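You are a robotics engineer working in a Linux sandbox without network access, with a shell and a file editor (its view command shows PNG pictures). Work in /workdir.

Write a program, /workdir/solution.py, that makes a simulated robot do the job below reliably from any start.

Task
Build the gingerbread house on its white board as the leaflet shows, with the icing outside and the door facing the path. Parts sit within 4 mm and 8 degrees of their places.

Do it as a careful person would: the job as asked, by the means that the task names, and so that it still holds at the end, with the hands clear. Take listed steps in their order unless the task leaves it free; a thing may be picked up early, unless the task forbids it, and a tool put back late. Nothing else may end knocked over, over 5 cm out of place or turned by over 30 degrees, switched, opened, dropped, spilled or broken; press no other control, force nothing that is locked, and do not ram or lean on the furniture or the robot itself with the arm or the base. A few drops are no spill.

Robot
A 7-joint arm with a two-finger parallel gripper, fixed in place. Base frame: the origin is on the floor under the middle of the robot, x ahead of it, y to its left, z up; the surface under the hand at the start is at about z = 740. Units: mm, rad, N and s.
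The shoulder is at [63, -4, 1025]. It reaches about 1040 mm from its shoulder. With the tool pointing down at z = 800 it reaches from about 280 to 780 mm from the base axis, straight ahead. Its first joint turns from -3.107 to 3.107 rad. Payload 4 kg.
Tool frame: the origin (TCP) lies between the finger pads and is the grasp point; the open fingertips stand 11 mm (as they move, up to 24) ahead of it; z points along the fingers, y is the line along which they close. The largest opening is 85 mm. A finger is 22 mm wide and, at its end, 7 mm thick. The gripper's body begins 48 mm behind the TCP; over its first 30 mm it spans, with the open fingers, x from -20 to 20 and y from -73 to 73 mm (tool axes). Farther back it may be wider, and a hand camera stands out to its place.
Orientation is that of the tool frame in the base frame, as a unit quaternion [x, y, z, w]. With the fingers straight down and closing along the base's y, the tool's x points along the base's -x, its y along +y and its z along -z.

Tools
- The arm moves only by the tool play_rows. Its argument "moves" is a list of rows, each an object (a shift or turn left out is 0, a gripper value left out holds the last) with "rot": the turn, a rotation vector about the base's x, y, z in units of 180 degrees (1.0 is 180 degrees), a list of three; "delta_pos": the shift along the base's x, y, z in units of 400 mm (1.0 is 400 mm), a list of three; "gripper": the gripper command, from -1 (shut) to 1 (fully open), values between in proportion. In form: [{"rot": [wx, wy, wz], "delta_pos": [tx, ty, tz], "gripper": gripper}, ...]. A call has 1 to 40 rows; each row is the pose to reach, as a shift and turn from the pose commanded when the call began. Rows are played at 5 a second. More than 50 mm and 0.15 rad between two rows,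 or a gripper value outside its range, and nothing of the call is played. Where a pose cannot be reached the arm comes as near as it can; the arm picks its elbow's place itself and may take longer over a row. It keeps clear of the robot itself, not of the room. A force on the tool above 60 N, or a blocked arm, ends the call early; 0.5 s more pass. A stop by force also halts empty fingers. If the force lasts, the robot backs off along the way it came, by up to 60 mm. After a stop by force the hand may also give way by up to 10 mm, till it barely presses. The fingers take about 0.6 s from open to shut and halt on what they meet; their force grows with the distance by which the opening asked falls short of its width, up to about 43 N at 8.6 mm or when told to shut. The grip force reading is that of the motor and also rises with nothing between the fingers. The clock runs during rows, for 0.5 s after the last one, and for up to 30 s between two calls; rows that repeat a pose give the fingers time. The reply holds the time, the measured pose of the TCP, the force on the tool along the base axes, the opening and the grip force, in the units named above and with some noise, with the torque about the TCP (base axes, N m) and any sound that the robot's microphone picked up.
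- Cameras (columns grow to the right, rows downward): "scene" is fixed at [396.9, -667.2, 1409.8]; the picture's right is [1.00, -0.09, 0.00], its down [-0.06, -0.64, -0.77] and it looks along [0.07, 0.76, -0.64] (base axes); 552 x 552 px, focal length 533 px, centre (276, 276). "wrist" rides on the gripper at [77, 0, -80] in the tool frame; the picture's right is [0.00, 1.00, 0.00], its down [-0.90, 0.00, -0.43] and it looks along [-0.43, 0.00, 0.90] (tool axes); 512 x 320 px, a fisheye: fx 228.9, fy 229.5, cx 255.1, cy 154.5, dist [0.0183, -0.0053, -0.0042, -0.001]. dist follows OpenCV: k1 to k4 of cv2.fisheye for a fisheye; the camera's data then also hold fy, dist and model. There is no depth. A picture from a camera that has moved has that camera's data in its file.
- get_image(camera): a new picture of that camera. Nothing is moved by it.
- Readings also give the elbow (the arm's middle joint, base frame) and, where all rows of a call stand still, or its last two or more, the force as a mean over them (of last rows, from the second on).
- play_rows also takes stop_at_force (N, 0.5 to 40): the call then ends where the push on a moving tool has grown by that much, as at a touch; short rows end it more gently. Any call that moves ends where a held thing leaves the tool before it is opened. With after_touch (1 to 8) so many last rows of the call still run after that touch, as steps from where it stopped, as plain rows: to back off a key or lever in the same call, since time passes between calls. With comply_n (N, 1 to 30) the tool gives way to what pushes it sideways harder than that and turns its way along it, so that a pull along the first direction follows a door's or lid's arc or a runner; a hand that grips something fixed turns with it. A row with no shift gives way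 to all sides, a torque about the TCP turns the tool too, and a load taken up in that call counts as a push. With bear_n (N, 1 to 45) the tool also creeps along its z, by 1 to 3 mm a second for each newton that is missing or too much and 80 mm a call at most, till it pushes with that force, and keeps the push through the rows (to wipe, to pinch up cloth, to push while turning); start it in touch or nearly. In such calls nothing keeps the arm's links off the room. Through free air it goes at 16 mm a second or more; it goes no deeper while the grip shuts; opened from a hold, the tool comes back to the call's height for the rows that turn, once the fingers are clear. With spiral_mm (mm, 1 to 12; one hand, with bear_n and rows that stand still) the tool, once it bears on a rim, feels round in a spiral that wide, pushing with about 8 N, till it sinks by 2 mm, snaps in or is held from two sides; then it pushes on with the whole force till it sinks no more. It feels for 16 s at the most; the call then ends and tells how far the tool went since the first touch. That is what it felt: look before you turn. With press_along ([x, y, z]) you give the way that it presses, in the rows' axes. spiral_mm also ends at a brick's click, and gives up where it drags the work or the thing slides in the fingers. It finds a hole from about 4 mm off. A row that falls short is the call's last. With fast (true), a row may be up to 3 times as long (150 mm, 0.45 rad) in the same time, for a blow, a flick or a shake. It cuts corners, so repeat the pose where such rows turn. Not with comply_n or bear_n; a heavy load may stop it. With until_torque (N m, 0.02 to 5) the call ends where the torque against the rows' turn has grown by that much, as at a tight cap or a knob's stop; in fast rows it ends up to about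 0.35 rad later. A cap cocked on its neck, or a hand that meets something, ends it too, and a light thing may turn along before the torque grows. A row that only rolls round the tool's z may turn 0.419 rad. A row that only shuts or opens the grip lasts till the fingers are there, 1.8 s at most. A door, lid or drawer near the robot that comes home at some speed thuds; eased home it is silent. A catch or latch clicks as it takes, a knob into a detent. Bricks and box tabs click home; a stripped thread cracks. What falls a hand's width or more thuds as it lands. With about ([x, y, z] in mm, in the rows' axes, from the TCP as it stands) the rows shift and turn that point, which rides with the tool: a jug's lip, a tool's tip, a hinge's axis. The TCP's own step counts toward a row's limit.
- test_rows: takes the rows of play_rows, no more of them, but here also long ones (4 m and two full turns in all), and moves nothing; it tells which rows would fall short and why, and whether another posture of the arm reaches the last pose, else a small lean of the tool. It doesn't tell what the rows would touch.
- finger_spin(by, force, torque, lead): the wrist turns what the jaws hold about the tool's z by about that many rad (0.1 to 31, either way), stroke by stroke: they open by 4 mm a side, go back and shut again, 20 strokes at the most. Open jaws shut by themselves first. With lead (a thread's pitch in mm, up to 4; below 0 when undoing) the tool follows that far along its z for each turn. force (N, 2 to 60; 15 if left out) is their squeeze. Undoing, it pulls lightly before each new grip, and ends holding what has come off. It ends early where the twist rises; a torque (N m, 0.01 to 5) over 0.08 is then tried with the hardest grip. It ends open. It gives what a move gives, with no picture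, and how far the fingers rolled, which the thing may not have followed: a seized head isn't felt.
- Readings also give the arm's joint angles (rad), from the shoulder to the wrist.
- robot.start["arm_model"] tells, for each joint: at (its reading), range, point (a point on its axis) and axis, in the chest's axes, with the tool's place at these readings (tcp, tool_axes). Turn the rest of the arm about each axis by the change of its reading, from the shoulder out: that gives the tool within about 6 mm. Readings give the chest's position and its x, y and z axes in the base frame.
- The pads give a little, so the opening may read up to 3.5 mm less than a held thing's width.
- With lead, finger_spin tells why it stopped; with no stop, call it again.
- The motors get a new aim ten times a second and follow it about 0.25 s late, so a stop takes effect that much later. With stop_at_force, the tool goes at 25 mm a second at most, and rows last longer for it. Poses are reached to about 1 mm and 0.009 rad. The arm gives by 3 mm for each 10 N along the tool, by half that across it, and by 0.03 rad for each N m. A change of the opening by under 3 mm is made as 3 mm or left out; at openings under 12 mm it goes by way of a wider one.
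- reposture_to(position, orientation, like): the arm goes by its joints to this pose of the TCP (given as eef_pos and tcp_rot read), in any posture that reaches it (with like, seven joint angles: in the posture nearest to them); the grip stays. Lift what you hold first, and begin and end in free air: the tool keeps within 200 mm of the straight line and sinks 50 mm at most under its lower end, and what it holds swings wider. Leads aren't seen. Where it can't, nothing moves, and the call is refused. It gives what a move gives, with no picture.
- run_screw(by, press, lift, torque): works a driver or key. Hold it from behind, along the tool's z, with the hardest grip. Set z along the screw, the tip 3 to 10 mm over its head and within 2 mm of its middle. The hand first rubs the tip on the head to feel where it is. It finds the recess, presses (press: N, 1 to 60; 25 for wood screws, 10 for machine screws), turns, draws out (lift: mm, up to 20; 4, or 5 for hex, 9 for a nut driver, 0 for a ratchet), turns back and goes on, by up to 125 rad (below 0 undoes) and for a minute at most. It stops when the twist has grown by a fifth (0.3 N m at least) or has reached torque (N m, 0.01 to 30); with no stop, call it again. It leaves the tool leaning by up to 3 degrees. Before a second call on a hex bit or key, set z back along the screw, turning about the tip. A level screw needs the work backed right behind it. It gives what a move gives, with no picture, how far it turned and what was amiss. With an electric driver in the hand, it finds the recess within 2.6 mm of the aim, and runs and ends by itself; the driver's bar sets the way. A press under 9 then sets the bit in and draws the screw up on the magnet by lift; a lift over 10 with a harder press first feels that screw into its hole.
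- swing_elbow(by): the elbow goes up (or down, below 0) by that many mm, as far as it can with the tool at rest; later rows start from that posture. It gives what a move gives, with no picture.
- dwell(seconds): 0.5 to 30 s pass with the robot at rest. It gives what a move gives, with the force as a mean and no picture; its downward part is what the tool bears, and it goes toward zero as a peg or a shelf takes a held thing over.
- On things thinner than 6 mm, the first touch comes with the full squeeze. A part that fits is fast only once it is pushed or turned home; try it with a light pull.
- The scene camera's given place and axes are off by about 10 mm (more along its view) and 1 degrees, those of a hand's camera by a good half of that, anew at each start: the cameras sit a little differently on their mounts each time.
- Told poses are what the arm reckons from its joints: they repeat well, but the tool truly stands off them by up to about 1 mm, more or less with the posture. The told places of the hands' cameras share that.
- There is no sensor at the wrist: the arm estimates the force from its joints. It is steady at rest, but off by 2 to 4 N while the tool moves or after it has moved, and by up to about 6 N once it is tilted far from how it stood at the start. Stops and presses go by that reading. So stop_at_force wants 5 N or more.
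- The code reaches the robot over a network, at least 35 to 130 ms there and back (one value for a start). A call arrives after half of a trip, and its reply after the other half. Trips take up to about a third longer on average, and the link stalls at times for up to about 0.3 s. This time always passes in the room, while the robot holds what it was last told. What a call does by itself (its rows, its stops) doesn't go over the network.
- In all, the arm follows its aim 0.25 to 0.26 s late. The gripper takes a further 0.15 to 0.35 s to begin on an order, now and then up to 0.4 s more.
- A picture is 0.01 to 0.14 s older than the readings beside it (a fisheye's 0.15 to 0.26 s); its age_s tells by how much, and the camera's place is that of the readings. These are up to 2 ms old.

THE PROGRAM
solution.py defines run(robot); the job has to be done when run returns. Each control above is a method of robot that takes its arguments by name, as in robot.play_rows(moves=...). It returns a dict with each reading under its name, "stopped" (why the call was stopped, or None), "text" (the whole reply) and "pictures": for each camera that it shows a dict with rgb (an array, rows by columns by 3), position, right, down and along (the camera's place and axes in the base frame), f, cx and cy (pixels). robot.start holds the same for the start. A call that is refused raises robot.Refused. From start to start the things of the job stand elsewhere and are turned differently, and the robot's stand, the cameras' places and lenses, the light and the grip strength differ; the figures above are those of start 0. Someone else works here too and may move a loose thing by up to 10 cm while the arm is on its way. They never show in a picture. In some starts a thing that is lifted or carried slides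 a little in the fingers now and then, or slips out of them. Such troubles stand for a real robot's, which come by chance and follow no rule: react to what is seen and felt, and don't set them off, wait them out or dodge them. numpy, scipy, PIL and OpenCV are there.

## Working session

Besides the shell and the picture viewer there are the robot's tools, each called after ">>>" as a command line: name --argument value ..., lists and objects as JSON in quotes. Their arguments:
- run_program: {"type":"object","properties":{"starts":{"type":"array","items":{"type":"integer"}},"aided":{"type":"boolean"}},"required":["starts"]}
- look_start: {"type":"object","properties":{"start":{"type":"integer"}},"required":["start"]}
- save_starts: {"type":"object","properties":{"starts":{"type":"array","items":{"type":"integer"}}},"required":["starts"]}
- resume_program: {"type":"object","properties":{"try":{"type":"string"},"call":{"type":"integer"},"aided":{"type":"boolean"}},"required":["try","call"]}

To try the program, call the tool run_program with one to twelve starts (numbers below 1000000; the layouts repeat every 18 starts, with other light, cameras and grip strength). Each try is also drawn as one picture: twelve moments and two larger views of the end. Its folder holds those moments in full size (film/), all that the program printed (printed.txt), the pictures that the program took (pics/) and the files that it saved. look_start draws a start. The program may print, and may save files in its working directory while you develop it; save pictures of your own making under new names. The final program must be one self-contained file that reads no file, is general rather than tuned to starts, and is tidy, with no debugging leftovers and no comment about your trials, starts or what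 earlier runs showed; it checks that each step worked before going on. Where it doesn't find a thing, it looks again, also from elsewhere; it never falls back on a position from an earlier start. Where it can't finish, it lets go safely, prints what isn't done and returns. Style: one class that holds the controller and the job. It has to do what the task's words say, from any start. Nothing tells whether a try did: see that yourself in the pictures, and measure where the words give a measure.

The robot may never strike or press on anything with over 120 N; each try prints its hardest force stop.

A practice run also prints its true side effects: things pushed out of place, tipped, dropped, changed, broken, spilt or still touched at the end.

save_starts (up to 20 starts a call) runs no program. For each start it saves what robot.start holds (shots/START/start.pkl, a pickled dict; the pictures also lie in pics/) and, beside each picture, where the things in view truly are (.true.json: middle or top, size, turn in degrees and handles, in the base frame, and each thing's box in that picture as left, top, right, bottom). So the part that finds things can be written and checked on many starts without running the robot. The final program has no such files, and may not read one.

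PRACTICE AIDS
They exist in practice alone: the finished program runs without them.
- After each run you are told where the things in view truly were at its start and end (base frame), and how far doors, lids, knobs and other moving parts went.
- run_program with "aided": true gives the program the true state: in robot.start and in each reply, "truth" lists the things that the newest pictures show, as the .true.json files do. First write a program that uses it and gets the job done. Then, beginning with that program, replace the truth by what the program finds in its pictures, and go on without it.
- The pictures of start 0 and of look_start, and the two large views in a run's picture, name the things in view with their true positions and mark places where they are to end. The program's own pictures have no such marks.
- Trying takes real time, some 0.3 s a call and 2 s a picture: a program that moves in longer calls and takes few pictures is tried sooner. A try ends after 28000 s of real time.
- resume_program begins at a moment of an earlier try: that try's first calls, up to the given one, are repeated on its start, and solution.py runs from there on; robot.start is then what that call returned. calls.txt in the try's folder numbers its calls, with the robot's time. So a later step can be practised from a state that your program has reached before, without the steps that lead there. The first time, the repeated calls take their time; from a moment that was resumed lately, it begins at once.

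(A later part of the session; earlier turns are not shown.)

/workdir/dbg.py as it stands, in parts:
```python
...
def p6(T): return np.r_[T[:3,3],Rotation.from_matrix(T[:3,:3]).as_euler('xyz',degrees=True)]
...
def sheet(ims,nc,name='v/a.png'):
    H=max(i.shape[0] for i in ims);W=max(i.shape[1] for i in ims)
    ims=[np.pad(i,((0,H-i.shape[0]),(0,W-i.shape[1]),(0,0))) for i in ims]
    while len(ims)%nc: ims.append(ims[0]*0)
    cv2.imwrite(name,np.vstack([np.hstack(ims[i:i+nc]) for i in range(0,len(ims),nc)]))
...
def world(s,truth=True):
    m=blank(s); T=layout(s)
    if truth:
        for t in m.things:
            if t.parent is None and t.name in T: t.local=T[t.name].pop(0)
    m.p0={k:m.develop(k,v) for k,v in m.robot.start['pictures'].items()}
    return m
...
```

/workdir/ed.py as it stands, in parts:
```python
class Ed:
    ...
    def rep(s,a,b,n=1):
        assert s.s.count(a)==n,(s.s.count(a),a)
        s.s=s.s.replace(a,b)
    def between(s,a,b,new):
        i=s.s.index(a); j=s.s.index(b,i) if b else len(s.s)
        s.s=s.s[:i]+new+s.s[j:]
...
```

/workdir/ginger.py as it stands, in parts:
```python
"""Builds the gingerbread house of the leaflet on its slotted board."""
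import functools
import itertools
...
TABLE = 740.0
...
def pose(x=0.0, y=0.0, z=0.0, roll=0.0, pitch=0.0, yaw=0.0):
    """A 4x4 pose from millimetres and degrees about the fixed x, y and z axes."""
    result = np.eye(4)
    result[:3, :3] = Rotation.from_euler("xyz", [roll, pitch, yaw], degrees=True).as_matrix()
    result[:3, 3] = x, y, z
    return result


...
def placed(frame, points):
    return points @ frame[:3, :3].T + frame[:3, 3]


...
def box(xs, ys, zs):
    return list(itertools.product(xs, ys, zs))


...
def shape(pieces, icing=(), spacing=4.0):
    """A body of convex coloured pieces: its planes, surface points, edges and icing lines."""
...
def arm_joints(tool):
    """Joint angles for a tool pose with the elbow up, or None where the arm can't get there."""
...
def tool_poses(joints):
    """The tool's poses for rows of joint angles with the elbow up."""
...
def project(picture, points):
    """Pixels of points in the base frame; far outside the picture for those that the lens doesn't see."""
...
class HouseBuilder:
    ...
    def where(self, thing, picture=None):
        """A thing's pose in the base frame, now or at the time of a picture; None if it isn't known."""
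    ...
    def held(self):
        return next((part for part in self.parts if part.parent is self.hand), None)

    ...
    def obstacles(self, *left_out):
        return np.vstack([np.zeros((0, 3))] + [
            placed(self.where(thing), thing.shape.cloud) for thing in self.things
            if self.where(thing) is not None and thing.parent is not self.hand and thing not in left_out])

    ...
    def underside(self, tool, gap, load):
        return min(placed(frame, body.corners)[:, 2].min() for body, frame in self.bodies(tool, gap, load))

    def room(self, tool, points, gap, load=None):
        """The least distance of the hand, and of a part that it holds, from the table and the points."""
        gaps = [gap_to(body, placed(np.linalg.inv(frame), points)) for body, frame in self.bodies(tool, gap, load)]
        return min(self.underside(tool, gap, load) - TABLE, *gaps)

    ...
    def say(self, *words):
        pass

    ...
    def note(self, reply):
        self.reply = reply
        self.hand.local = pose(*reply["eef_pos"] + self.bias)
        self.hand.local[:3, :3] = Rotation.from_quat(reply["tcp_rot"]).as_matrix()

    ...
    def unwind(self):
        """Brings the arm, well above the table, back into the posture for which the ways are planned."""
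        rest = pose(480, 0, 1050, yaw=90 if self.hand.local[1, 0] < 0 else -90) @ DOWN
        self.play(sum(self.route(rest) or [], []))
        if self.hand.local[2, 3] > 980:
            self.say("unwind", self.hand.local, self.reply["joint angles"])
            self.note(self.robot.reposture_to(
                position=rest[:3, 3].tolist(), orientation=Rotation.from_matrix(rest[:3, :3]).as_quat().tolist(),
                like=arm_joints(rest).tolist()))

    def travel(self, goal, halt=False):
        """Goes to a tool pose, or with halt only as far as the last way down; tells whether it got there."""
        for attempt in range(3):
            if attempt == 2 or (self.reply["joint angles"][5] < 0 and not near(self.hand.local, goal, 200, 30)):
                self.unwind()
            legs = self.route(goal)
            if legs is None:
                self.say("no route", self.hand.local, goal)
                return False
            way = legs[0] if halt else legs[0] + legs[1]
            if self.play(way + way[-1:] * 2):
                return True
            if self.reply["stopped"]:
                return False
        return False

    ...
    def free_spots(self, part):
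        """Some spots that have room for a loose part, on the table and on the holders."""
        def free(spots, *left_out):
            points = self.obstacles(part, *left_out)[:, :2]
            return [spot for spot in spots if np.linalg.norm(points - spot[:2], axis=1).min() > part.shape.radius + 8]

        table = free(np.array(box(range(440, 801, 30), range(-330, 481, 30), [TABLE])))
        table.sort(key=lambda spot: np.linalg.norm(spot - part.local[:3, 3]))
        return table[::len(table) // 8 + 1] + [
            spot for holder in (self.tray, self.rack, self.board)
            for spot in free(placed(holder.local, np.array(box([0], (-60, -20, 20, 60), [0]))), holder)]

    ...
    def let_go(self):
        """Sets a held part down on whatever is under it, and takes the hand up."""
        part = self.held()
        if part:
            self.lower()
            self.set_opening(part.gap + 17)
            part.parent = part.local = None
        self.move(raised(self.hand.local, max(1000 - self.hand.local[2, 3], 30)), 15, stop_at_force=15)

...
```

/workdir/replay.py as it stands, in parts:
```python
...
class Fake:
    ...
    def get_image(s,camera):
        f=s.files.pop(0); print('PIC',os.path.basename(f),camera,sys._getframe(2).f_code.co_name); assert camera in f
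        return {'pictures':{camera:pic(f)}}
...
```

```bash
cd /workdir && cat > probe_state.py <<'EOF'
def run(robot):
    s = robot.start
    print({k: v for k, v in s.items() if k not in ("pictures", "arm_model", "truth")})
    robot.get_image(camera="scene")
    robot.get_image(camera="wrist")
EOF
cp probe_state.py solution.py; sed -n 1322,1356p ginger.py; sed -n 12,27p ginger.py; sed -n 275,345p ginger.py
```

```text
            found.append((max(map(strain, way)) + slope + np.linalg.norm(spot[:2]) / 6, way))
        for price, way in sorted(found, key=lambda entry: entry[0]):
            if (np.isfinite(price) and all(self.room(tool, points, 46) > 5 for tool in way[:2])
                    and all(self.room(tool, points, 7, load) > 12 for tool in way[2:])):
                return way[0]
        return None

    # Handling

    def reach(self, part, grasp):
        """Brings the open fingers round a part; if it wasn't where it was thought to be, finds it anew."""
        self.set_opening(grasp.gap)
        loose = part.parent or part
        if self.approach(loose, lambda: above(self.where(part), grasp.hover) @ grasp.tool):
            if part.parent:
                self.review([self.picture], part)
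                self.fit([self.picture], [(part, part.play)], (5, 3, 2))
            tool, clear = (above(self.where(part), height) @ grasp.tool for height in (0, grasp.hover))
            if self.move(clear) and self.move(tool, 5, stop_at_force=8) and self.check(loose):
                if near(tool, self.where(part) @ grasp.tool, 3, 4):
                    return True
            self.move(clear, 8)
        self.find(loose)
        return False

    def grip(self, part, grasp):
        """Closes the fingers on a part, and sets it straight if it leans; tells whether it is in them."""
        if not self.reach(part, grasp):
            return False
        if part.name == "roof" and not grasp.rim:
            self.set_opening(23)
            frame, self.opening = self.where(part), grasp.grip
            self.play([frame @ pose(z=1.2 * k) @ grasp.tool for k in range(2, 8)])
            part.local = part.local @ pose(z=offset(frame, self.hand.local @ np.linalg.inv(grasp.tool))[2] - 2)
        self.set_opening(grasp.grip)
TABLE = 740.0
VERTICAL = np.array([0.0, 0.0, 1.0])
SHOULDER = np.array([60.0, 0.0, 1025.0])
UPPER_ARM, FOREARM, HAND = 420.7, 314.5, 309.5
FINGERTIP, LIFT, PINCH = 24.0, 28.0, 32.0
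SHORTEST_SPAN, LONGEST_SPAN, FULL_SPAN = 265.0, 727.0, 734.5
PLAIN, WHITE, GINGER, WOOD, RED, GREEN, DARK, INK, BRIGHT, HIDDEN = range(10)
TINTS = np.array([[0.92, 0.92, 0.92], [1.0, 1.0, 1.0], [0.7, 0.42, 0.22], [1.05, 0.87, 0.6], [0.7, 0.2, 0.25],
                  [0.2, 0.4, 0.2], [0.3, 0.3, 0.3], [0.5, 0.35, 0.3], [1.12, 1.15, 1.17], [0.2, 0.2, 0.2]])
SURVEY = [(600, 70), (600, -230), (560, 380)]
ASTRAY = [2, 0, 2, 0, 3, 0]
FLAT_SLIDE = np.array([1, 0, 1, 0, 1, 0])
SPREADS = {"roof": [8, 8, 4, 3, 3, 5], "chimney": [8, 8, 0.05, 0.1, 0.1, 5]}
SURE = {"board": 0.6, "rack": 0.7, "tray": 0.6, "leaflet": 0.45}




def wrist_of(tool):
    return tool[:3, 3] - HAND * tool[:3, 2] - SHOULDER


def arm_joints(tool):
    """Joint angles for a tool pose with the elbow up, or None where the arm can't get there."""
    wrist = wrist_of(tool)
    span = np.linalg.norm(wrist)
    if not SHORTEST_SPAN < span < FULL_SPAN:
        return None
    elbow = np.arccos((span ** 2 - UPPER_ARM ** 2 - FOREARM ** 2) / (2 * UPPER_ARM * FOREARM))
    turn = np.arctan2(wrist[1], wrist[0])
    lean = np.arccos(wrist[2] / span) - np.arcsin(FOREARM * np.sin(elbow) / span)
    rest = Rotation.from_euler("ZY", [turn, lean + elbow]).as_matrix().T @ tool[:3, :3] * [-1, -1, 1]
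    joints = np.array([turn, lean, 0, elbow, -np.arctan2(rest[1, 2], rest[0, 2]), np.arccos(rest[2, 2]),
                       -np.arctan2(rest[2, 1], -rest[2, 0])])
    return joints if abs(turn) < 1.6 and abs(joints[4]) < 2.8 and joints[5] < 2.04 else None


def tool_poses(joints):
    """The tool's poses for rows of joint angles with the elbow up."""
    upper = Rotation.from_euler("ZY", joints[:, :2])
    lower = Rotation.from_euler("ZY", np.c_[joints[:, 0], joints[:, 1] + joints[:, 3]])
    axes = (lower * Rotation.from_euler("ZYZ", joints[:, 4:] * [-1, 1, -1])).as_matrix() * [-1, -1, 1]
    poses = np.tile(np.eye(4), (len(joints), 1, 1))
    poses[:, :3, :3] = axes
    poses[:, :3, 3] = (SHOULDER + upper.apply([0, 0, UPPER_ARM]) + lower.apply([0, 0, FOREARM])
                       + HAND * axes[:, :, 2])
    return poses


def strain(tool):
    """How awkward a tool pose is for the arm: 0 is easy, infinite is out of reach."""
    joints = arm_joints(tool)
    if (joints is None or np.linalg.norm(wrist_of(tool)) > LONGEST_SPAN
            or abs(joints[4]) > 2.3 or not 0.15 < joints[5] < 1.98 or abs(joints[6]) > 2.85):
        return np.inf
    excess = [0.75 - joints[3], joints[3] - 2.2, joints[5] - 1.75, 0.5 - joints[5], abs(joints[6]) - 2.5]
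    return 60 * np.maximum(excess, 0).sum()


def straight(start, end, step, turn=6.3):
    """Poses on the straight way from one pose to another, some mm or degrees apart, the first one left out."""
    change = offset(start, end)
    count = int(max(np.linalg.norm(change[:3]) / step, np.degrees(np.linalg.norm(change[3:])) / turn)) + 1
    return [start @ nudge(change * k / count) for k in range(1, count + 1)]


def swing(stations, fineness=1):
    """Poses on the way through these joint angles, a row apart or some times finer."""
    poses = []
    for start, end in zip(stations[:-1], stations[1:]):
        rough = tool_poses(np.linspace(start, end, 9))
        steps = np.array([offset(a, b) for a, b in zip(rough[:-1], rough[1:])])
        count = int(8 * max(np.linalg.norm(steps[:, :3], axis=1).max() / 32,
                            np.linalg.norm(steps[:, 3:], axis=1).max() / 0.12)) + 1
        poses += list(tool_poses(np.linspace(start, end, count * fineness + 1)[1:]))
        poses.append(poses[-1])
    return poses


def raised(tool, height):
    """A tool pose lifted by some height, and pointed outward where the arm would be too short for that."""
    lifted = pose(z=height) @ tool
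    outward = Rotation.from_rotvec(unit(np.cross(wrist_of(tool), VERTICAL)) * np.radians(0.5)).as_matrix()
    for _ in range(80):
        joints = arm_joints(lifted)
        if np.linalg.norm(wrist_of(lifted)) > LONGEST_SPAN or (joints is not None and joints[5] > 1.95):
            lifted[:3, :3] = outward @ lifted[:3, :3]
```

>>> resume_program --try "039_start89" --call 238

```text
start 89: the program ran to its end; ended at 453 s after 2 calls; force stops 0; side effects: wj roof0 is still touched; picture: runs/040_start89/film.png
truly, at the start (base frame, mm): slotted house board middle [602.0, 110.0, 750.0], turned -107.0 degrees; gingerbread window gable middle [740.0, 375.0, 807.0], turned -90.0 degrees; gingerbread door gable middle [680.0, 375.0, 807.0], turned -90.0 degrees; gingerbread wall middle [620.0, 375.0, 783.0], turned -90.0 degrees; gingerbread roof middle [616.0, -282.0, 766.0], turned 76.0 degrees; gingerbread fir tree middle [500.0, 417.0, 784.0], turned -90.0 degrees; peppermint stick middle [705.0, -124.0, 781.0], turned -91.0 degrees; gingerbread wall middle [560.0, 375.0, 783.0], turned -90.0 degrees; gingerbread roof middle [463.0, -252.0, 768.0], turned -152.0 degrees; gingerbread fir tree middle [500.0, 333.0, 784.0], turned -90.0 degrees; peppermint stick middle [702.0, -244.0, 781.0], turned -91.0 degrees; gingerbread chimney middle [789.0, -42.0, 767.0], turned 155.0 degrees
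truly, at the end (base frame, mm): slotted house board middle [602.0, 110.0, 750.0], turned -107.0 degrees; gingerbread window gable middle [671.0, 90.0, 811.0], turned 73.0 degrees; gingerbread door gable middle [569.0, 121.0, 811.0], turned -107.0 degrees; gingerbread wall middle [635.0, 154.0, 787.0], turned 163.0 degrees; gingerbread roof middle [470.0, -4.0, 823.0], turned 88.0 degrees; gingerbread fir tree middle [480.0, 459.0, 784.0], turned -106.0 degrees; peppermint stick middle [705.0, -124.0, 781.0], turned -91.0 degrees; gingerbread wall middle [605.0, 56.0, 787.0], turned -17.0 degrees; gingerbread roof middle [608.0, 65.0, 851.0], turned -17.0 degrees; gingerbread fir tree middle [456.0, 378.0, 784.0], turned -106.0 degrees; peppermint stick middle [702.0, -244.0, 781.0], turned -91.0 degrees; gingerbread chimney middle [789.0, -42.0, 767.0], turned 155.0 degrees; roof rack middle [579.0, -180.0, 748.0], turned -91.0 degrees; wall rack middle [583.0, 386.0, 748.0], turned -106.0 degrees
{'stopped': None, 'text': "clock: 453.3\neef_pos: [480.8, -0.7, 910.5]\ntcp_rot: [0.708, 0.706, -0.006, 0.002]\nforce: [0.2, -1.4, 1.1]\nft_torque: [-0.36, 0.11, 0.15]\nfinger_gap: 6.7\ngripper_force: 34.2\njoint angles: [0.85, 0.906, 1.546, 1.826, 2.227, -1.391, -0.665]\nelbow: [290.1, 244.0, 1279.9]\njoints allow a turn about the tool's z of: [2.618, -4.538]\nchest position: [-0.1, -0.1, 1024.8]\nchest axes: [[1.0, 0.0, 0.0], [0.0, 1.0, 0.0], [0.0, 0.0, 1.0]]", 'clock': 453.3, 'eef_pos': [480.8, -0.7, 910.5], 'tcp_rot': [0.708, 0.706, -0.006, 0.002], 'force': [0.2, -1.4, 1.1], 'ft_torque': [-0.36, 0.11, 0.15], 'finger_gap': 6.7, 'gripper_force': 34.2, 'joint angles': [0.85, 0.906, 1.546, 1.826, 2.227, -1.391, -0.665], 'elbow': [290.1, 244.0, 1279.9], "joints allow a turn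 about the tool's z of": [2.618, -4.538], 'chest position': [-0.1, -0.1, 1024.8], 'chest axes': [[1.0, 0.0, 0.0], [0.0, 1.0, 0.0], [0.0, 0.0, 1.0]]}
```

```bash
cd /workdir && cp old/solution_039.py solution.py && ls shots | tr '\n' ' ' && cat dbg.py | head -60 && cat dev.py && cat dev_wrapper.py && cat ed.py mkfinal.py
```

```text
0 1 10 11 12 13 14 15 16 17 2 3 4 5 6 7 8 9 import pickle,glob,sys
from ginger import *
import ginger
from truth import *
np.set_printoptions(suppress=True,precision=2,linewidth=200)
def p6(T): return np.r_[T[:3,3],Rotation.from_matrix(T[:3,:3]).as_euler('xyz',degrees=True)]
def o6(x): return np.r_[x[:3],np.degrees(x[3:])]
def draw(m,pic,things=None,s=3,crop=None,reach=2):
    im=np.clip(pic.rgb[...,::-1]*200,0,255).astype(np.uint8); im=cv2.resize(im,None,fx=s,fy=s,interpolation=cv2.INTER_CUBIC)
    if things is None: things=[t for t in m.things if m.where(t) is not None]
    k=m.marks(pic,things,reach) if things else None
    if k is not None:
        met=(k.merit*(np.abs(k.spot)<1)).max(1)>0.2
        for p,tr,ok in zip(k.pixels,k.trust,met):
            cv2.circle(im,tuple((((p+.5)*s-.5)*16).astype(int)),int(16*1.2),(255,0,0) if not ok else (0,255,255) if tr<1 else (0,200,0),-1,cv2.LINE_AA,4)
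    if crop: im=im[int(crop[1]*s):int(crop[3]*s),int(crop[0]*s):int(crop[2]*s)]
    return im
def sheet(ims,nc,name='v/a.png'):
    H=max(i.shape[0] for i in ims);W=max(i.shape[1] for i in ims)
    ims=[np.pad(i,((0,H-i.shape[0]),(0,W-i.shape[1]),(0,0))) for i in ims]
    while len(ims)%nc: ims.append(ims[0]*0)
    cv2.imwrite(name,np.vstack([np.hstack(ims[i:i+nc]) for i in range(0,len(ims),nc)]))
class R: pass
class Q(HouseBuilder):
    def say(s,*w):
        o=[]
        for x in w:
            if isinstance(x,SimpleNamespace): o.append(x.name)
            elif isinstance(x,np.ndarray) and x.shape==(4,4): o.append(str(p6(x)))
            elif isinstance(x,np.ndarray) and x.shape==(6,): o.append(str(o6(x)))
            elif isinstance(x,float): o.append(f'{x:.2f}')
            elif isinstance(x,list): o.append(str(np.array(x)))
            else: o.append(str(x))
        print('  ',*o)
def blank(s=0):
    r=R(); r.start=pickle.load(open(f'/workdir/shots/{s}/start.pkl','rb')); return Q(r)
def world(s,truth=True):
    m=blank(s); T=layout(s)
    if truth:
        for t in m.things:
            if t.parent is None and t.name in T: t.local=T[t.name].pop(0)
    m.p0={k:m.develop(k,v) for k,v in m.robot.start['pictures'].items()}
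    return m
def load(run,start=None):
    return pickle.load(open(glob.glob(f"/workdir/runs/{run:03d}_start{start if start is not None else chr(42)}/log.pkl")[0],"rb"))
def restore(m,e,state=True):
    m.note(e['reply'])
    th,eyes,mount=e['state'][:3]
    if state:
        for t,(p,l) in zip(m.things,th):
            t.parent=None if p is None else m.hand if p==-1 else m.things[p]; t.local=l
        for k,(l,w) in eyes.items(): m.eyes[k].local=l; m.eyes[k].white=w
    if state and len(e['state'])>5:
        m.bias=mount.copy()
        for t,(t.seat,t.anchor) in zip(m.things,e['state'][5]): pass
    elif state:
        for t in m.things: t.seat=t.anchor=t.local
    if state and len(e['state'])>3: m.pinch.local,m.opening=e['state'][3:5]
    return m.develop(e['camera'],e['data'])
def show(run,start,idx,nc=2,s=2,over=True,crop=None):
import ginger,pickle,traceback,sys,time,copy,os,json,glob
import numpy as np
from ginger import *
from truth import NAMES,tpose
np.set_printoptions(suppress=True,precision=2,linewidth=200)
def p6(T): return np.r_[T[:3,3],Rotation.from_matrix(T[:3,:3]).as_euler('xyz',degrees=True)]
class Counted:
    def __init__(s,robot): s._r=robot; s.n=0; s.start=robot.start; s.Refused=robot.Refused
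    def __getattr__(s,k):
        f=getattr(s._r,k)
        def g(**kw):
            s.n+=1; o=f(**kw)
            for line in o.get('text','').split('\n'):
                if any(w in line.lower() for w in('sound','heard','thud','click','crack','left','slip')) : print('   TEXT',s.n,line[:200])
            return o
        return g
class Dev(HouseBuilder):
    def __init__(s,robot):
        s.cfg=json.load(open('/workdir/sabotage.json')) if os.path.exists('/workdir/sabotage.json') else {}; s.hit=set(); s.rng=np.random.default_rng()
        s.log=[];s.truth=None;s.t0=time.time();s.last={}
        super().__init__(Counted(robot))
    def state(s):
        return [(None if t.parent is None else getattr(t.parent,'number',-1),t.local) for t in s.things],{k:(e.local,e.white) for k,e in s.eyes.items()},s.bias.copy(),s.pinch.local,s.opening,[(t.seat,t.anchor) for t in s.things],{k:(getattr(h,'number',None),l) for k,(h,l) in s.origins.items()}
    def look(s,camera='wrist'):
        o=s.robot.get_image(camera=camera); d=o['pictures'][camera]
        f=sys._getframe(1); h=s.held()
        while f.f_code.co_name=='check': f=f.f_back
        pic=s.develop(camera,d)
        d=dict(d); d['rgb']=np.asarray(d['rgb'],np.uint8)
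        s.log.append(dict(tag=f.f_code.co_name,call=s.robot.n,camera=camera,data=d,truth=o.get('truth'),reply={k:v for k,v in s.reply.items() if k not in('pictures','truth')},state=s.state(),lifted=getattr(h,'lifted',False)))
        if camera=='wrist' or f.f_code.co_name!='side_view': print(f"#{len(s.log)-1} c{s.robot.n} t={s.reply['clock']:.0f} {f.f_code.co_name} {camera} real={time.time()-s.t0:.0f} q={np.array(s.reply['joint angles']).round(1)}")
        for t in camera=='wrist' and o.get('truth') or []:
            n=NAMES.get(t['name'])
            if n is None: continue
            c=[x for x in s.things if x.name==n and s.where(x) is not None]
            if not c or n=='leaflet': continue
            x=min(c,key=lambda x:np.linalg.norm(placed(s.where(x),x.shape.centre)-t['centre']))
            e=placed(s.where(x),x.shape.centre)-t['centre']
            if x is h or np.linalg.norm(e)>4 and np.linalg.norm(e-s.last.get(x.number,0))>2: print('     TRUTH',n,t['centre'],t['yaw'],t['tilt'],'mine-true',e.round(1))
            s.last[x.number]=e
        return pic
    def put(s,part,holder,seat,aside=0):
        cfg=s.cfg
        if holder is s.board and part.name in cfg.get('kinds',[]) and part.number not in s.hit:
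            s.hit.add(part.number)
            a=s.rng.uniform(0,6.28); r=s.rng.uniform(0,cfg.get('side',0)); h=s.rng.uniform(50,75)
            s.say('SABOTAGE',part,r,h)
            s.move(pose(z=h)@s.hand.local,20)
            if r>.1: s.move(pose(r*np.cos(a),r*np.sin(a))@s.hand.local,20)
            o=s.opening; s.set_opening(min(part.grasp.gap+8,85)); s.move(pose(z=15)@s.hand.local,20); s.set_opening(o)
            s.check(None)
            if part.parent is not s.hand: return False
        return super().put(part,holder,seat,aside)
    def sink(s,part,holder,seat):
        if holder is s.board and part.name in s.cfg.get('over',[]) and part.name not in s.hit and (s.rng.random()<.5 or any(p.name==part.name and p.parent is s.board for p in s.parts) or sum(p.name==part.name for p in s.parts)==1):
            s.hit.add(part.name)
            h=s.rng.uniform(15,45); s.say('SABOTAGE over',part,h)
            s.move(s.over(part,holder,seat,part.foot+h),20)
            o=s.opening; s.set_opening(part.grasp.width+4); s.set_opening(o)
            s.check(None)
            if part.parent is not s.hand: return False
        return super().sink(part,holder,seat)
    def grasps(s,part):
        for g in super().grasps(part):
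            if part.name=='stick' and s.cfg.get('lean') and g.price>70 and abs(g.tool[2,1])>.1: g.price-=120
            yield g
    def carry_out(s,name,places,aside):
        super().carry_out(name,places,aside)
        if name==s.cfg.get('until'): raise RuntimeError('enough')
    def say(s,*w):
        o=[]
        for x in w:
            if isinstance(x,SimpleNamespace): o.append(x.name)
            elif isinstance(x,np.ndarray) and x.shape==(4,4): o.append(str(p6(x)))
            elif isinstance(x,np.ndarray) and x.shape==(6,): o.append(str(np.r_[x[:3],np.degrees(x[3:])]))
            elif isinstance(x,float): o.append(f'{x:.2f}')
            elif isinstance(x,list): o.append(str(np.array(x)))
            else: o.append(str(x).replace('\n',' | '))
        print('  ',*o)
def run(robot):
    out=sys.stdout; sys.stdout=open('dev.txt','w',buffering=1)
    b=Dev(robot)
    if robot.start['clock']>1:
        r,i=json.load(open('/workdir/resume.json'))
        e=pickle.load(open(f'/workdir/runs/{r}/log.pkl','rb'))[i]
        th,eyes,b.bias,b.pinch.local,b.opening,more,orig=e['state']; b.origins={k:(None if h is None else b.things[h],l) for k,(h,l) in orig.items()}; b.robot.n=e['call']
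        for t,(p,l),(t.seat,t.anchor) in zip(b.things,th,more): t.parent=None if p is None else b.hand if p==-1 else b.things[p]; t.local=l
        for k,(l,w) in eyes.items(): b.eyes[k].local=l; b.eyes[k].white=w
        for t in b.parts: t.lifted=True
    try:
        if os.path.exists('/workdir/hook.py'): exec(open('/workdir/hook.py').read(),dict(globals(),b=b,robot=b.robot))
        else: b.build()
    except Exception: traceback.print_exc(file=sys.stdout); b.look()
    b.look('scene')
    pickle.dump(b.log,open('log.pkl','wb'))
    sys.stdout.flush(); sys.stdout=out
    print(*[l for l in open('dev.txt').read().split('\n') if l[:1] not in '# '][-3:])
import sys
sys.path.insert(0,'/workdir')
from dev import run
class Ed:
    def __init__(s,f='ginger.py'): s.f=f; s.s=open(f).read()
    def rep(s,a,b,n=1):
        assert s.s.count(a)==n,(s.s.count(a),a)
        s.s=s.s.replace(a,b)
    def between(s,a,b,new):
        i=s.s.index(a); j=s.s.index(b,i) if b else len(s.s)
        s.s=s.s[:i]+new+s.s[j:]
    def __enter__(s): return s
    def __exit__(s,t,*a):
        if t is None: open(s.f,'w').write(s.s)
import re,ast,sys
s=open('ginger.py').read()
s=s.replace('''    def say(self, *words):
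        pass

''','')
s=s.replace('''            if self.rack.local is None:
                self.survey()
''','''            self.survey()
''')
s=re.sub(r'\n *self\.say\(.*\)(?=\n)','',s)
assert 'say(' not in s
t=ast.parse(s)
out=sys.argv[1] if len(sys.argv)>1 else 'final.py'
open(out,'w').write(s)
print(out,len(s.split('\n')),'lines; too long:',[i+1 for i,l in enumerate(s.split('\n')) if len(l)>120])
# unused locals / names
for f in ast.walk(t):
    if isinstance(f,ast.FunctionDef):
        st={n.id for n in ast.walk(f) if isinstance(n,ast.Name) and isinstance(n.ctx,ast.Store)}|{a.arg for a in f.args.args}
        ld={n.id for n in ast.walk(f) if isinstance(n,ast.Name) and isinstance(n.ctx,ast.Load)}
        u=st-ld-{'_','self'}
        if u: print('unused in',f.name,u)
        if len(re.findall(r'\b'+f.name+r'\b',s))<2 and f.name not in('run','__init__'): print('never called',f.name)
for n in t.body:
    if isinstance(n,ast.Assign):
        for x in ast.walk(n.targets[0]):
            if isinstance(x,ast.Name) and len(re.findall(r'\b'+x.id+r'\b',s))<2: print('unused const',x.id)
```

```bash
cd /workdir && sed -n 56,76p ginger.py; sed -n 254,273p ginger.py; sed -n 414,556p ginger.py
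```

```text
def above(frame, height):
    return pose(*way_up(frame) * height) @ frame


def rise(seat, frame):
    return (frame - seat)[:3, 3] @ way_up(seat)


def levelled(frame, height):
    return pose(*frame[:2, 3], height, yaw=np.degrees(np.arctan2(frame[1, 0], frame[0, 0])))


def resting(body, turn, height):
    """The pose of a shape that is turned in some way, with its middle over the origin and its underside at a height."""
    return pose(*-placed(turn, body.centre)[:2], height - placed(turn, body.corners)[:, 2].min()) @ turn


def unit(vectors):
    return vectors / (np.linalg.norm(vectors, axis=-1, keepdims=True) + 1e-12)


def leaflet_shape():
    """The leaflet leans back from its lower edge; its brown pictures tell where it stands."""
    pictures = [(96, 52, 25, 24), (-95, 58, 24, 22), (-40, 235, 10, 11), (55, 232, 17, 12), (147, 232, 19, 14),
                (-147, 138, 17, 16), (-50, 112, 25, 10), (50, 137, 19, 16), (150, 137, 19, 16)]
    pieces = [(WHITE, box((-210, 210), (0, 3), (0, 297)))]
    pieces += [(INK, box((x - a, x + a), (-0.3, 1), (z - b, z + b))) for x, z, a, b in pictures]
    return shape([(colour, placed(pose(roll=-27), np.array(corners))) for colour, corners in pieces], spacing=12)


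def rack_shape(half_width):
    return shape([(WOOD, box((-half_width, half_width), (-150, 150), (-16, 0)))], spacing=8)


def gap_to(body, points):
    """How near the points come to a shape, negative if one is inside."""
    low, high = body.corners.min(0) - 40, body.corners.max(0) + 40
    points = points[((points > low) & (points < high)).all(1)]
    sides = points @ body.planes[:, :3].T + body.planes[:, 3]


DOWN = pose(pitch=180)
CAMERA = pose(77, 0, -80, roll=-25.48, yaw=90)
ROOF = pose(z=111.15, roll=40) @ pose(y=-44.05)

# The leaflet's steps: the part, its places on the board, and the side step that keeps it off its neighbours.
STEPS = [("window gable", [pose(0, 71.3, yaw=180)], 0),
         ("wall", [pose(51.4, 17.7, yaw=90), pose(-51.4, 17.7, yaw=-90)], 5),
         ("door gable", [pose(0, -35.4)], 6),
         ("roof", [pose(0, 18, yaw=90) @ ROOF, pose(0, 18, yaw=-90) @ ROOF], 0),
         ("chimney", [pose(0, 18, 94.7)], 0),
         ("tree", [pose(98.6, -54.7), pose(-98.6, -54.7)], 0),
         ("stick", [pose(35.9, -79.7, -10), pose(-35.9, -79.7, -10)], 0)]

# How each kind of part is handled, in mm and degrees.
# pivots: grasp points (x, z, price); yaws: ways of gripping; turns: ways of sitting in its place;
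# gap, grip: the opening before and while it is held; depth: of the fingertips beyond the grasp point;
# foot: how deep it goes in; hover: how high the hand waits over it; spare: how far it may slide in the fingers;
# play, slack: spreads of its pose in a slot and in the fingers; upsets: wrong poses that it can rest in;
# rims: grasps for when it lies (y, z, axis to close along, width, depth); edges: where a finger may get under it;
# stands, lies: how it can be set down loose.
ASKEW = [pose(z=6), pose(7, 0, 6.5, pitch=-8), pose(-7, 0, 6.5, pitch=8)]
PLATE = dict(yaws=(0, 180), turns=(0,), width=7, gap=26, grip=0, depth=12, foot=10, hover=45, spare=12, stands=[],
             play=[0.4, 0.4, 0.2, 0.8, 0.2, 0.3], slack=[0.7, 0.3, 0.3, 0.3, 0.5, 0.3])
GABLE = dict(PLATE, pivots=[(0, 90, 0)], rims=[(0, 91.5, 0, 79.6, 2.3)],
             upsets=[pose(roll=6.8), pose(roll=-6.8)] + ASKEW)
KINDS = {
    "window gable": GABLE,
    "door gable": GABLE,
    "wall": dict(PLATE, gap=22, hover=40, upsets=ASKEW, rims=[(0, 26.5, 2, 73, 2.3)],
                 pivots=[(0, 50, 0), (0, 59, 10), (22, 57, 14), (-22, 57, 14), (33, 57, 20), (-33, 57, 20)],
                 stands=[pose(pitch=90), pose(pitch=-90)]),
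    "tree": dict(PLATE, pivots=[(0, 46, 0)], upsets=[pose(z=6)], rims=[(0, 23.3, 0, 36, 2.3)]),
    "roof": dict(pivots=[(0, 19.5, 0)], yaws=range(0, 360, 30), turns=(0,), width=18.4, gap=44, grip=13.5, depth=10,
                 foot=12, hover=35, spare=4, play=[0.8, 0.8, 0.5, 1, 0.5, 0.5], slack=[1.5, 1.5, 1.5, 3, 3, 4],
                 upsets=[pose(z=6)], rims=[(-4.25, 3.5, 1, 79.5, 1.5)], stands=[pose()],
                 lies=[pose(roll=159.5), pose(roll=-159.5)],
                 edges=[pose(z=3.5) @ edge for edge in edge_frames(70, 44)]),
    "chimney": dict(pivots=[(0, 48, 0)], yaws=(0, 90, 180, 270), turns=(0, 180), width=19, gap=44, grip=0, depth=10,
                    foot=24, hover=35, spare=6, play=[1, 1.5, 0.5, 2, 2, 3], slack=[1, 0.5, 0.3, 1, 1, 1],
                    upsets=[pose(z=9), pose(z=18)], rims=[(0, 40, 0, 35, 6.5), (0, 40, 1, 18, 10)], stands=[pose()]),
    "stick": dict(pivots=[(0, 61.5, 0)], yaws=range(0, 360, 30), turns=range(0, 360, 30), width=17, gap=40, grip=13,
                  depth=9, foot=10, hover=35, spare=4, play=[0.4, 0.4, 0.2, 1.5, 1.5, 0],
                  slack=[0.4, 0.4, 0.3, 0.4, 0.4, 0], rims=[(0, 36, 0, 11, 5)], stands=[],
                  upsets=[pose(roll=6 + yaw % 60 / 5, yaw=yaw) @ pose(yaw=-yaw) for yaw in range(0, 360, 30)])}


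class HouseBuilder:
    """Keeps a model of the table up to date from pictures, and moves the parts to their places."""

    def __init__(self, robot):
        self.robot = robot
        self.hand = SimpleNamespace(name="hand", parent=None, local=None)
        self.pinch = SimpleNamespace(name="pinch", number=None, local=np.eye(4))
        self.eyes = {name: SimpleNamespace(name=name, local=np.eye(4), white=None) for name in ("scene", "wrist")}
        self.bias, self.opening, self.picture = np.zeros(3), 85.0, None
        self.things, self.origins, self.hand_shapes = [], {}, {}
        self.note(robot.start)
        self.board = self.add("board", board_shape(), BRIGHT, height=20, shifted=False)
        self.rack = self.add("rack", rack_shape(85), WOOD, height=16, shifted=False)
        self.tray = self.add("tray", rack_shape(90), WOOD, height=16)
        self.leaflet = self.add("leaflet", leaflet_shape(), WHITE, height=0)
        self.add("window gable", gable_shape(False), GINGER, self.rack, pose(0, 120))
        self.add("door gable", gable_shape(True), GINGER, self.rack, pose(0, 60))
        for y in (-60, 0):
            self.add("wall", wall_shape(), GINGER, self.rack, pose(0, y))
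        for x in (-42, 42):
            self.add("tree", tree_shape(), GINGER, self.rack, pose(x, -120))
        self.roofs = [self.add("roof", roof_shape(), GINGER, height=16) for _ in range(2)]
        self.chimney = self.add("chimney", chimney_shape(), GINGER, height=0)
        for x in (-60, 60):
            self.add("stick", stick_shape(), RED, self.tray, pose(x, 125, -10))
        self.parts = [thing for thing in self.things if thing.name in KINDS]

    # The model of the table

    def add(self, name, body, colour, parent=None, seat=None, **traits):
        """A thing's pose is local to its parent. A part has a seat there, and an anchor from which it is fitted."""
        thing = SimpleNamespace(name=name, number=len(self.things), shape=body, colour=colour, parent=parent,
                                local=seat, seat=seat, anchor=seat, lost=None, tumbled=False,
                                **{"edges": [], "lies": [pose(roll=90), pose(roll=-90)], **KINDS.get(name, {})},
                                **traits)
        self.things.append(thing)
        return thing

    def where(self, thing, picture=None):
        """A thing's pose in the base frame, now or at the time of a picture; None if it isn't known."""
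        if thing is None:
            return np.eye(4)
        if thing is self.hand and picture is not None:
            return picture.tool @ np.diag([1, 1 - self.pinch.local[1, 3] / 100, 1, 1])
        frame = self.where(thing.parent, picture)
        return None if frame is None or thing.local is None else frame @ thing.local

    def settle(self, part, holder, seat):
        """Notes that a part rests at a seat of a holder, or of the table."""
        if holder is self.tray and part.name == "roof":
            holder, seat = None, self.tray.local @ seat
        part.parent, part.local, part.seat, part.anchor = holder, seat, seat, seat

    def misplaced(self, part):
        change = offset(part.seat, part.anchor)
        return change[2] > 3.5 or np.linalg.norm(change[3:5]) > np.radians(3)

    def family(self, thing):
        return [thing] + [kin for other in self.things if other.parent is thing for kin in self.family(other)]

    def held(self):
        return next((part for part in self.parts if part.parent is self.hand), None)

    def hand_at(self, gap, fingers_only=False):
        key = int(round(gap)), fingers_only
        if key not in self.hand_shapes:
            self.hand_shapes[key] = hand_shape(*key)
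        return self.hand_shapes[key]

    def obstacles(self, *left_out):
        return np.vstack([np.zeros((0, 3))] + [
            placed(self.where(thing), thing.shape.cloud) for thing in self.things
            if self.where(thing) is not None and thing.parent is not self.hand and thing not in left_out])

    def clearance(self, part):
        """How far a loose part is from the table or the nearest other thing, negative if it is inside."""
        points = placed(part.local, part.shape.cloud)
        return min(points[:, 2].min() - TABLE,
                   *(gap_to(thing.shape, placed(np.linalg.inv(self.where(thing)), points)) for thing in self.things
                     if thing is not part and self.where(thing) is not None))

    def bodies(self, tool, gap, load):
        return [(self.hand_at(gap), tool)] + ([(load.shape, tool @ load.local)] if load else [])

    def underside(self, tool, gap, load):
        return min(placed(frame, body.corners)[:, 2].min() for body, frame in self.bodies(tool, gap, load))

    def room(self, tool, points, gap, load=None):
        """The least distance of the hand, and of a part that it holds, from the table and the points."""
        gaps = [gap_to(body, placed(np.linalg.inv(frame), points)) for body, frame in self.bodies(tool, gap, load)]
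        return min(self.underside(tool, gap, load) - TABLE, *gaps)

    # Seeing

    def look(self, camera="wrist"):
```

```bash
cd /workdir && cat > t61.py <<'EOF'
from dbg import *
ims=[]
for s in range(18):
    m=world(s); p=m.p0['scene']
    im=np.clip(p.rgb[...,::-1]*200,0,255).astype(np.uint8).copy()
    for x,c in ((400,(0,0,255)),(440,(0,255,0)),(480,(255,0,0))):
        pts=np.array([[x,y,740.] for y in range(-330,481,30)])
        px=project(p,pts); px=px[0] if isinstance(px,tuple) else px
        for q in px: cv2.circle(im,tuple(np.round(q[:2]).astype(int)),2,c,-1)
    lo=[round(placed(t.local,t.shape.corners)[:,0].min()) for t in (m.board,m.rack,m.tray)]
    print(s,lo)
    ims.append(im[90:552,60:330])
sheet(ims,6,'v/a.png')
EOF
python t61.py
```

```text
0 [375, 326, 359]
1 [381, 385, 392]
2 [472, 331, 366]
3 [540, 440, 430]
4 [427, 410, 406]
5 [476, 447, 452]
6 [352, 358, 378]
7 [395, 391, 390]
8 [500, 446, 478]
9 [509, 461, 459]
10 [395, 393, 402]
11 [378, 356, 336]
12 [531, 426, 469]
13 [442, 321, 360]
14 [425, 376, 377]
15 [519, 435, 463]
16 [484, 451, 445]
17 [468, 470, 427]
```

View /workdir/v/a.png

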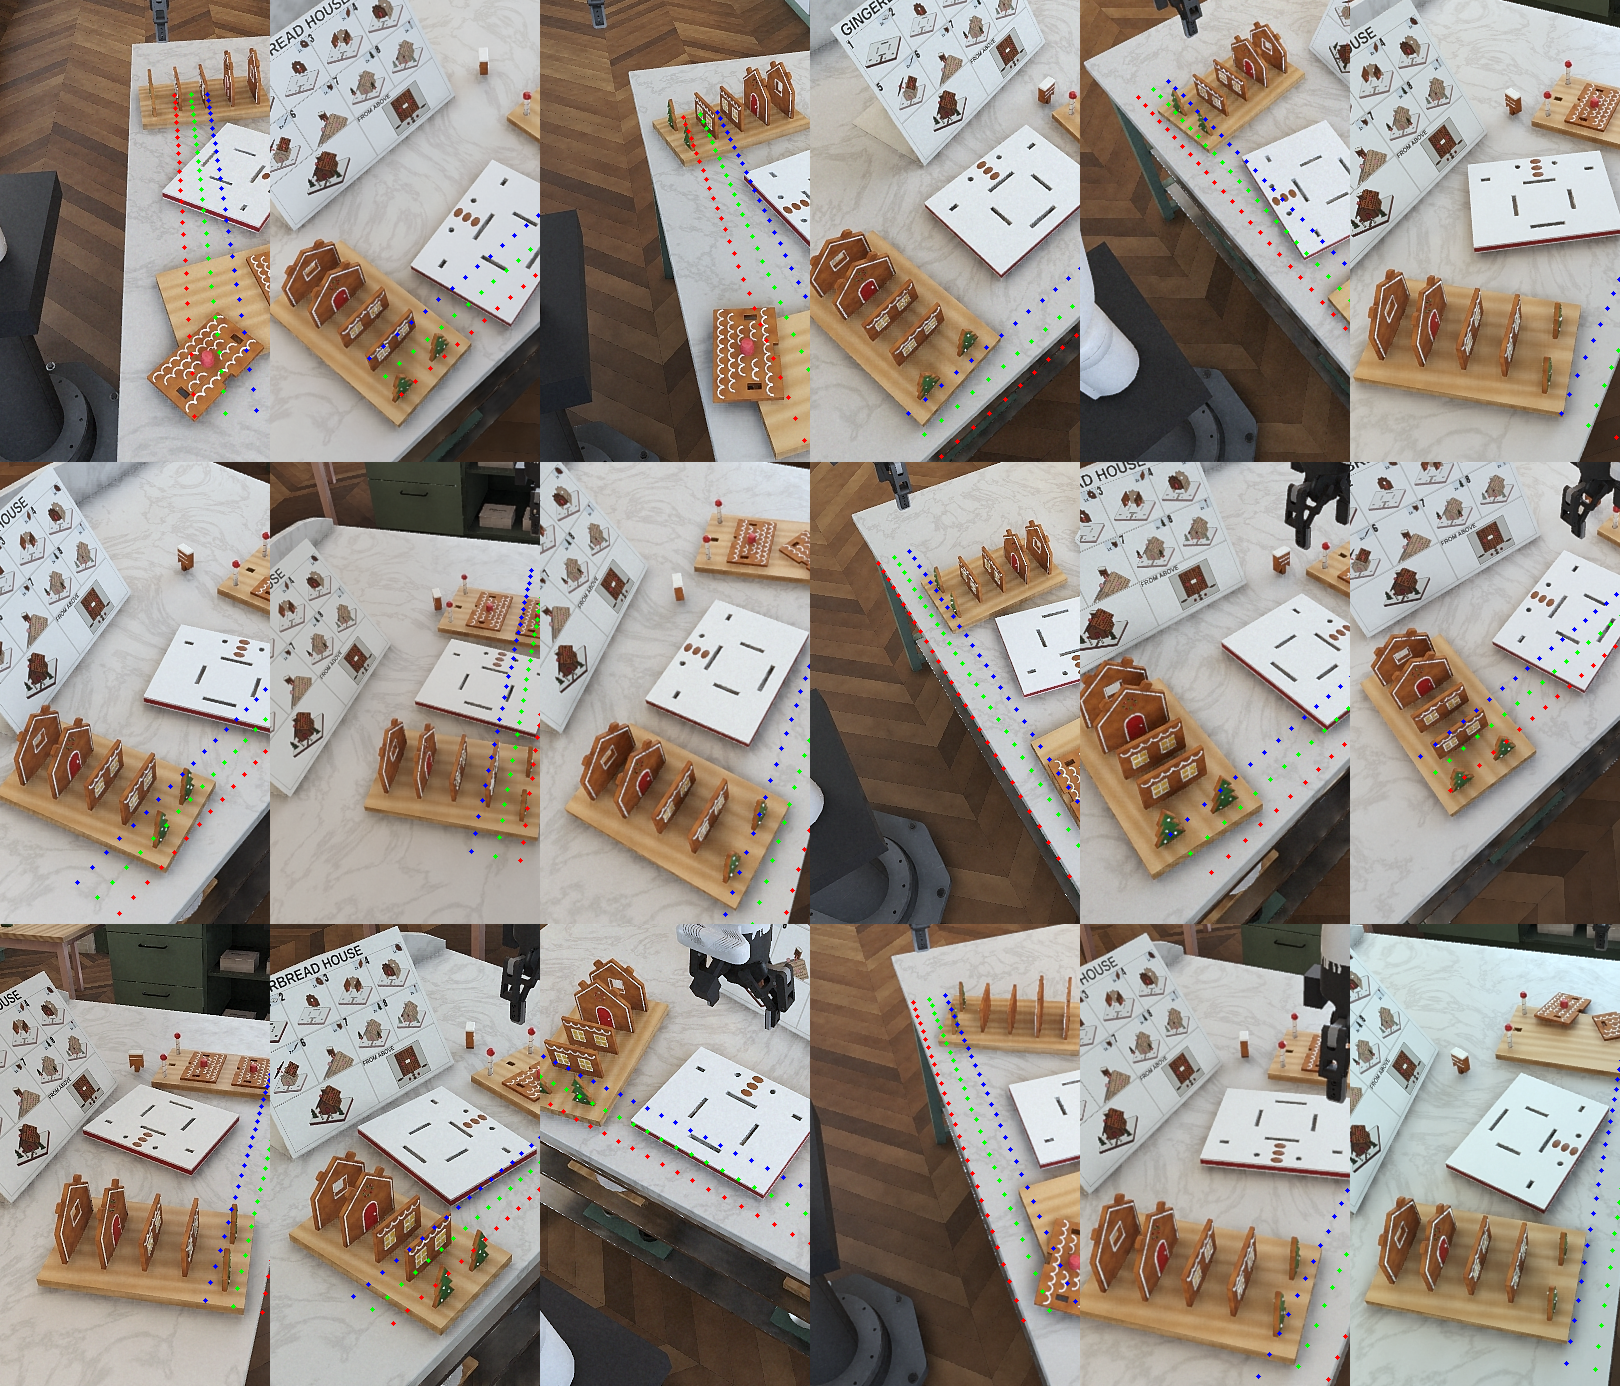

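```bash
cd /workdir && cat > e70.py <<'EOF'
from ed import Ed
with Ed() as e:
    e.rep('''    """The tool's poses for rows of joint angles with the elbow up."""
    upper = Rotation.from_euler("ZY", joints[:, :2])
    lower = Rotation.from_euler("ZY", np.c_[joints[:, 0], joints[:, 1] + joints[:, 3]])
''','''    """The tool's poses for rows of joint angles."""
    upper = Rotation.from_euler("ZY", joints[:, :2])
    lower = upper * Rotation.from_euler("ZY", joints[:, 2:4] * [-1, 1])
''')
    e.between('''        if self.hand.local[2, 3] > 980:
            self.say("unwind"''','''    def travel(''','''        stations = np.linspace(self.reply["joint angles"], arm_joints(rest), 16)
        tools, points = tool_poses(stations), self.obstacles()
        self.say("unwind", self.hand.local, self.reply["joint angles"], tools[:, 2, 3].min())
        if all(tool[2, 3] > 980 and self.room(tool, points, 85, self.held()) > 30 for tool in tools):
            for joints, tool in zip(stations[5::5], tools[5::5]):
                with contextlib.suppress(self.robot.Refused):
                    self.note(self.robot.reposture_to(
                        position=tool[:3, 3].tolist(), like=joints.tolist(),
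                        orientation=Rotation.from_matrix(tool[:3, :3]).as_quat().tolist()))
                    self.say("hop", self.hand.local, self.reply["joint angles"], joints.tolist())

''')
    e.rep('import functools','import contextlib\nimport functools')
    e.rep('''        table = free(np.array(box(range(440, 801, 30), range(-330, 481, 30), [TABLE])))
''','''        holders = self.tray, self.rack, self.board
        front = min(placed(holder.local, holder.shape.corners)[:, 0].min() for holder in holders)
        table = free(np.array(box(np.arange(max(front + 60, 440), 801, 30), range(-330, 481, 30), [TABLE])))
''')
    e.rep('''            spot for holder in (self.tray, self.rack, self.board)
''','''            spot for holder in holders
''')
    e.rep('''"""Some spots that have room for a loose part, on the table and on the holders."""''',
          '''"""Some spots that have room for a loose part: on the holders, and on the table away from its edge."""''')
    e.rep('''        """Sets a held part down on whatever is under it, and takes the hand up."""
        part = self.held()
        if part:
            self.lower()
''','''        """Sets a held part down on a free spot, far from the table's edge in case it topples, and goes up."""
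        part = self.held()
        if part:
            hand, middle = self.hand.local, placed(self.where(part), part.shape.centre)
            middle[2] = self.underside(hand, self.reply["finger_gap"], part) - 40
            spots = sorted(self.free_spots(part), key=lambda spot: np.linalg.norm((spot[:2] - [640, 0]) * [4, 1]))
            for spot in spots:
                if self.travel(pose(*spot - middle) @ hand) or self.reply["stopped"]:
                    break
            self.lower()
''')
EOF
python e70.py && sed -n 1,12p ginger.py && python - <<'EOF'
from dbg import *
print(p6(tool_poses(np.array([[0.85, 0.906, 1.546, 1.826, 2.227, -1.391, -0.665]]))[0]), Rotation.from_quat([0.708, 0.706, -0.006, 0.002]).as_euler('xyz',degrees=True))
print(p6(tool_poses(np.array([[0.639, 0.405, -0.145, 1.525, 0.061, 1.216, 2.349]]))[0]))
EOF
cat t58.py; sed -n 868,884p ginger.py
```

```text
"""Builds the gingerbread house of the leaflet on its slotted board."""
import contextlib
import functools
import itertools
from types import SimpleNamespace

import cv2
import numpy as np
from scipy.ndimage import gaussian_filter1d
from scipy.spatial import ConvexHull
from scipy.spatial.transform import Rotation

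[ 467.05    1.39  920.14 -179.66    0.58   89.95] [-179.68    0.65   89.84]
[ 399.94  309.04  992.91 -179.99    0.01 -179.94]
# how often can a fallen part be brought to its place (planning only)
from t50 import *
import collections,ginger,functools
for n in 'board_shape rack_shape leaflet_shape gable_shape wall_shape tree_shape roof_shape chimney_shape stick_shape hand_shape'.split(): setattr(ginger,n,functools.lru_cache(None)(getattr(ginger,n)))
S=pickle.load(open('states.pkl','rb')); rng=np.random.default_rng(int(sys.argv[2]) if len(sys.argv)>2 else 0)
kinds=sys.argv[1].split(','); stat=collections.Counter(); blocked=[]; t0=time.time()
for lay,(run,seq) in sorted(S.items()):
    for k,e,seat in seq:
        b=load(None,e); part=b.things[k]
        if part.name.split()[-1] not in kinds: continue
        step=[s for s in STEPS if s[0]==part.name][0]
        place=min(step[1],key=lambda p:np.linalg.norm((p-seat)[:3,3]))
        h,s=b.origins[k]; A=(b.where(h)@s)[:2,3]; B=(b.board.local@place)[:2,3]
        for rep in range(2):
            b=load(None,e); part=b.things[k]; part.parent=None; part.tumbled=True
            for _ in range(300):
                u=np.clip(rng.uniform(-.3,1.5),0,1); xy=A+u*(B-A)+rng.normal(0,45,2)
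                z=TABLE
                for sup,hw in ((b.board,(130,100)),(b.rack,(85,150)),(b.tray,(90,150))):
                    q=placed(np.linalg.inv(sup.local),np.r_[xy,750])
                    if abs(q[0])<hw[0]-8 and abs(q[1])<hw[1]-8: z=sup.local[2,3]
                turn=part.lies[rng.integers(2)]
                if part.name=='chimney' and rng.random()<.3: turn=[pose(pitch=90),pose(pitch=-90),pose(roll=180)][rng.integers(3)]
                part.local=pose(*xy,z,yaw=rng.uniform(0,360))@resting(part.shape,turn,0)
                if b.clearance(part)>-1 and xy[0]>370: break
            else: continue
            first=part.local; chain=[]
            def carry(part,grasp,holder,seat,aside=0):
                chain.append(getattr(holder,'name','table')+('*' if grasp.rim else ''))
                b.settle(part,holder,seat@pose(yaw=part.turns[grasp.target]))
            def shift(holder,part,place):
                if holder is None or holder.shifted or not b.shifts(holder,part,place) or not any(o.parent is holder and o.name in("wall","door gable","window gable") for o in b.parts): return False
                holder.local=b.shifts(holder,part,place)[0]; holder.shifted=True; chain.append('shift '+holder.name); return True
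            b.carry=carry; b.shift=shift; t=time.time()
            pick=[g for g in b.rim_grasps(part,first) if np.isfinite(strain(first@g.tool)) and np.isfinite(strain(above(first,70)@g.tool))]
            pts=b.obstacles(part); free=[g for g in pick if all(b.room(above(first,z)@g.tool,pts,g.gap)>5 for z in (6,20,40))]
            if not free:
                stat[part.name,'blocked']+=1; print(lay,k,rep,part.name,'blocked',p6(first),'reach',len(pick),flush=True)
                blocked.append((lay,k,first)); pickle.dump(blocked,open('blocked_%s.pkl'%kinds[0],'wb')); continue
            try:
                for _ in range(5):
                    b.install(part,place,0)
                    if part.parent is b.board: break
                ok='ok' if part.parent is b.board else 'loop'
            except RuntimeError: ok='stuck'
            stat[part.name,ok]+=1
            if ok=='ok' and time.time()-t>60: print('slow',part.name,chain,round(time.time()-t),flush=True)
            if ok!='ok':
                pick=[g for g in b.rim_grasps(part,first) if np.isfinite(strain(first@g.tool)) and np.isfinite(strain(above(first,70)@g.tool))]
                free=[g for g in pick if all(b.room(above(first,z)@g.tool,b.obstacles(part),g.gap)>5 for z in (6,20,40))]
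                print(lay,k,rep,part.name,ok,chain,p6(first),'reach',len(pick),'free',len(free),'%.0fs'%(time.time()-t),flush=True)
    print('LAY',lay,sorted(stat.items()),round(time.time()-t0),flush=True)
            spread[:3] = np.hypot(spread[:3] / 2, 1.5 * fall @ part.anchor[:3, :3])
        self.fit([self.picture], [(part, spread), pinch], (7, 4, 2) if part.name == "roof" else (5, 3, 2))

    def check(self, loose):
        """Takes a picture; tells whether a held part is still held, and a loose thing still in its place."""
        self.picture, part = self.look(), self.held()
        if part and self.reply["finger_gap"] < part.grasp.width - 3.3:
            self.say("dropped", part)
            part.lost = placed(self.where(part), part.shape.centre)
            part.parent = part.local = None
            return False
        unclear = loose and (loose.tumbled or loose is self.chimney
                             or (self.probe(self.picture, loose, False)[1] != PLAIN).sum() < 40)
        found = loose is None or self.track(self.picture, loose, self.side_view() if unclear else [])
        if part:
            self.check_hold(part)
        return found
```

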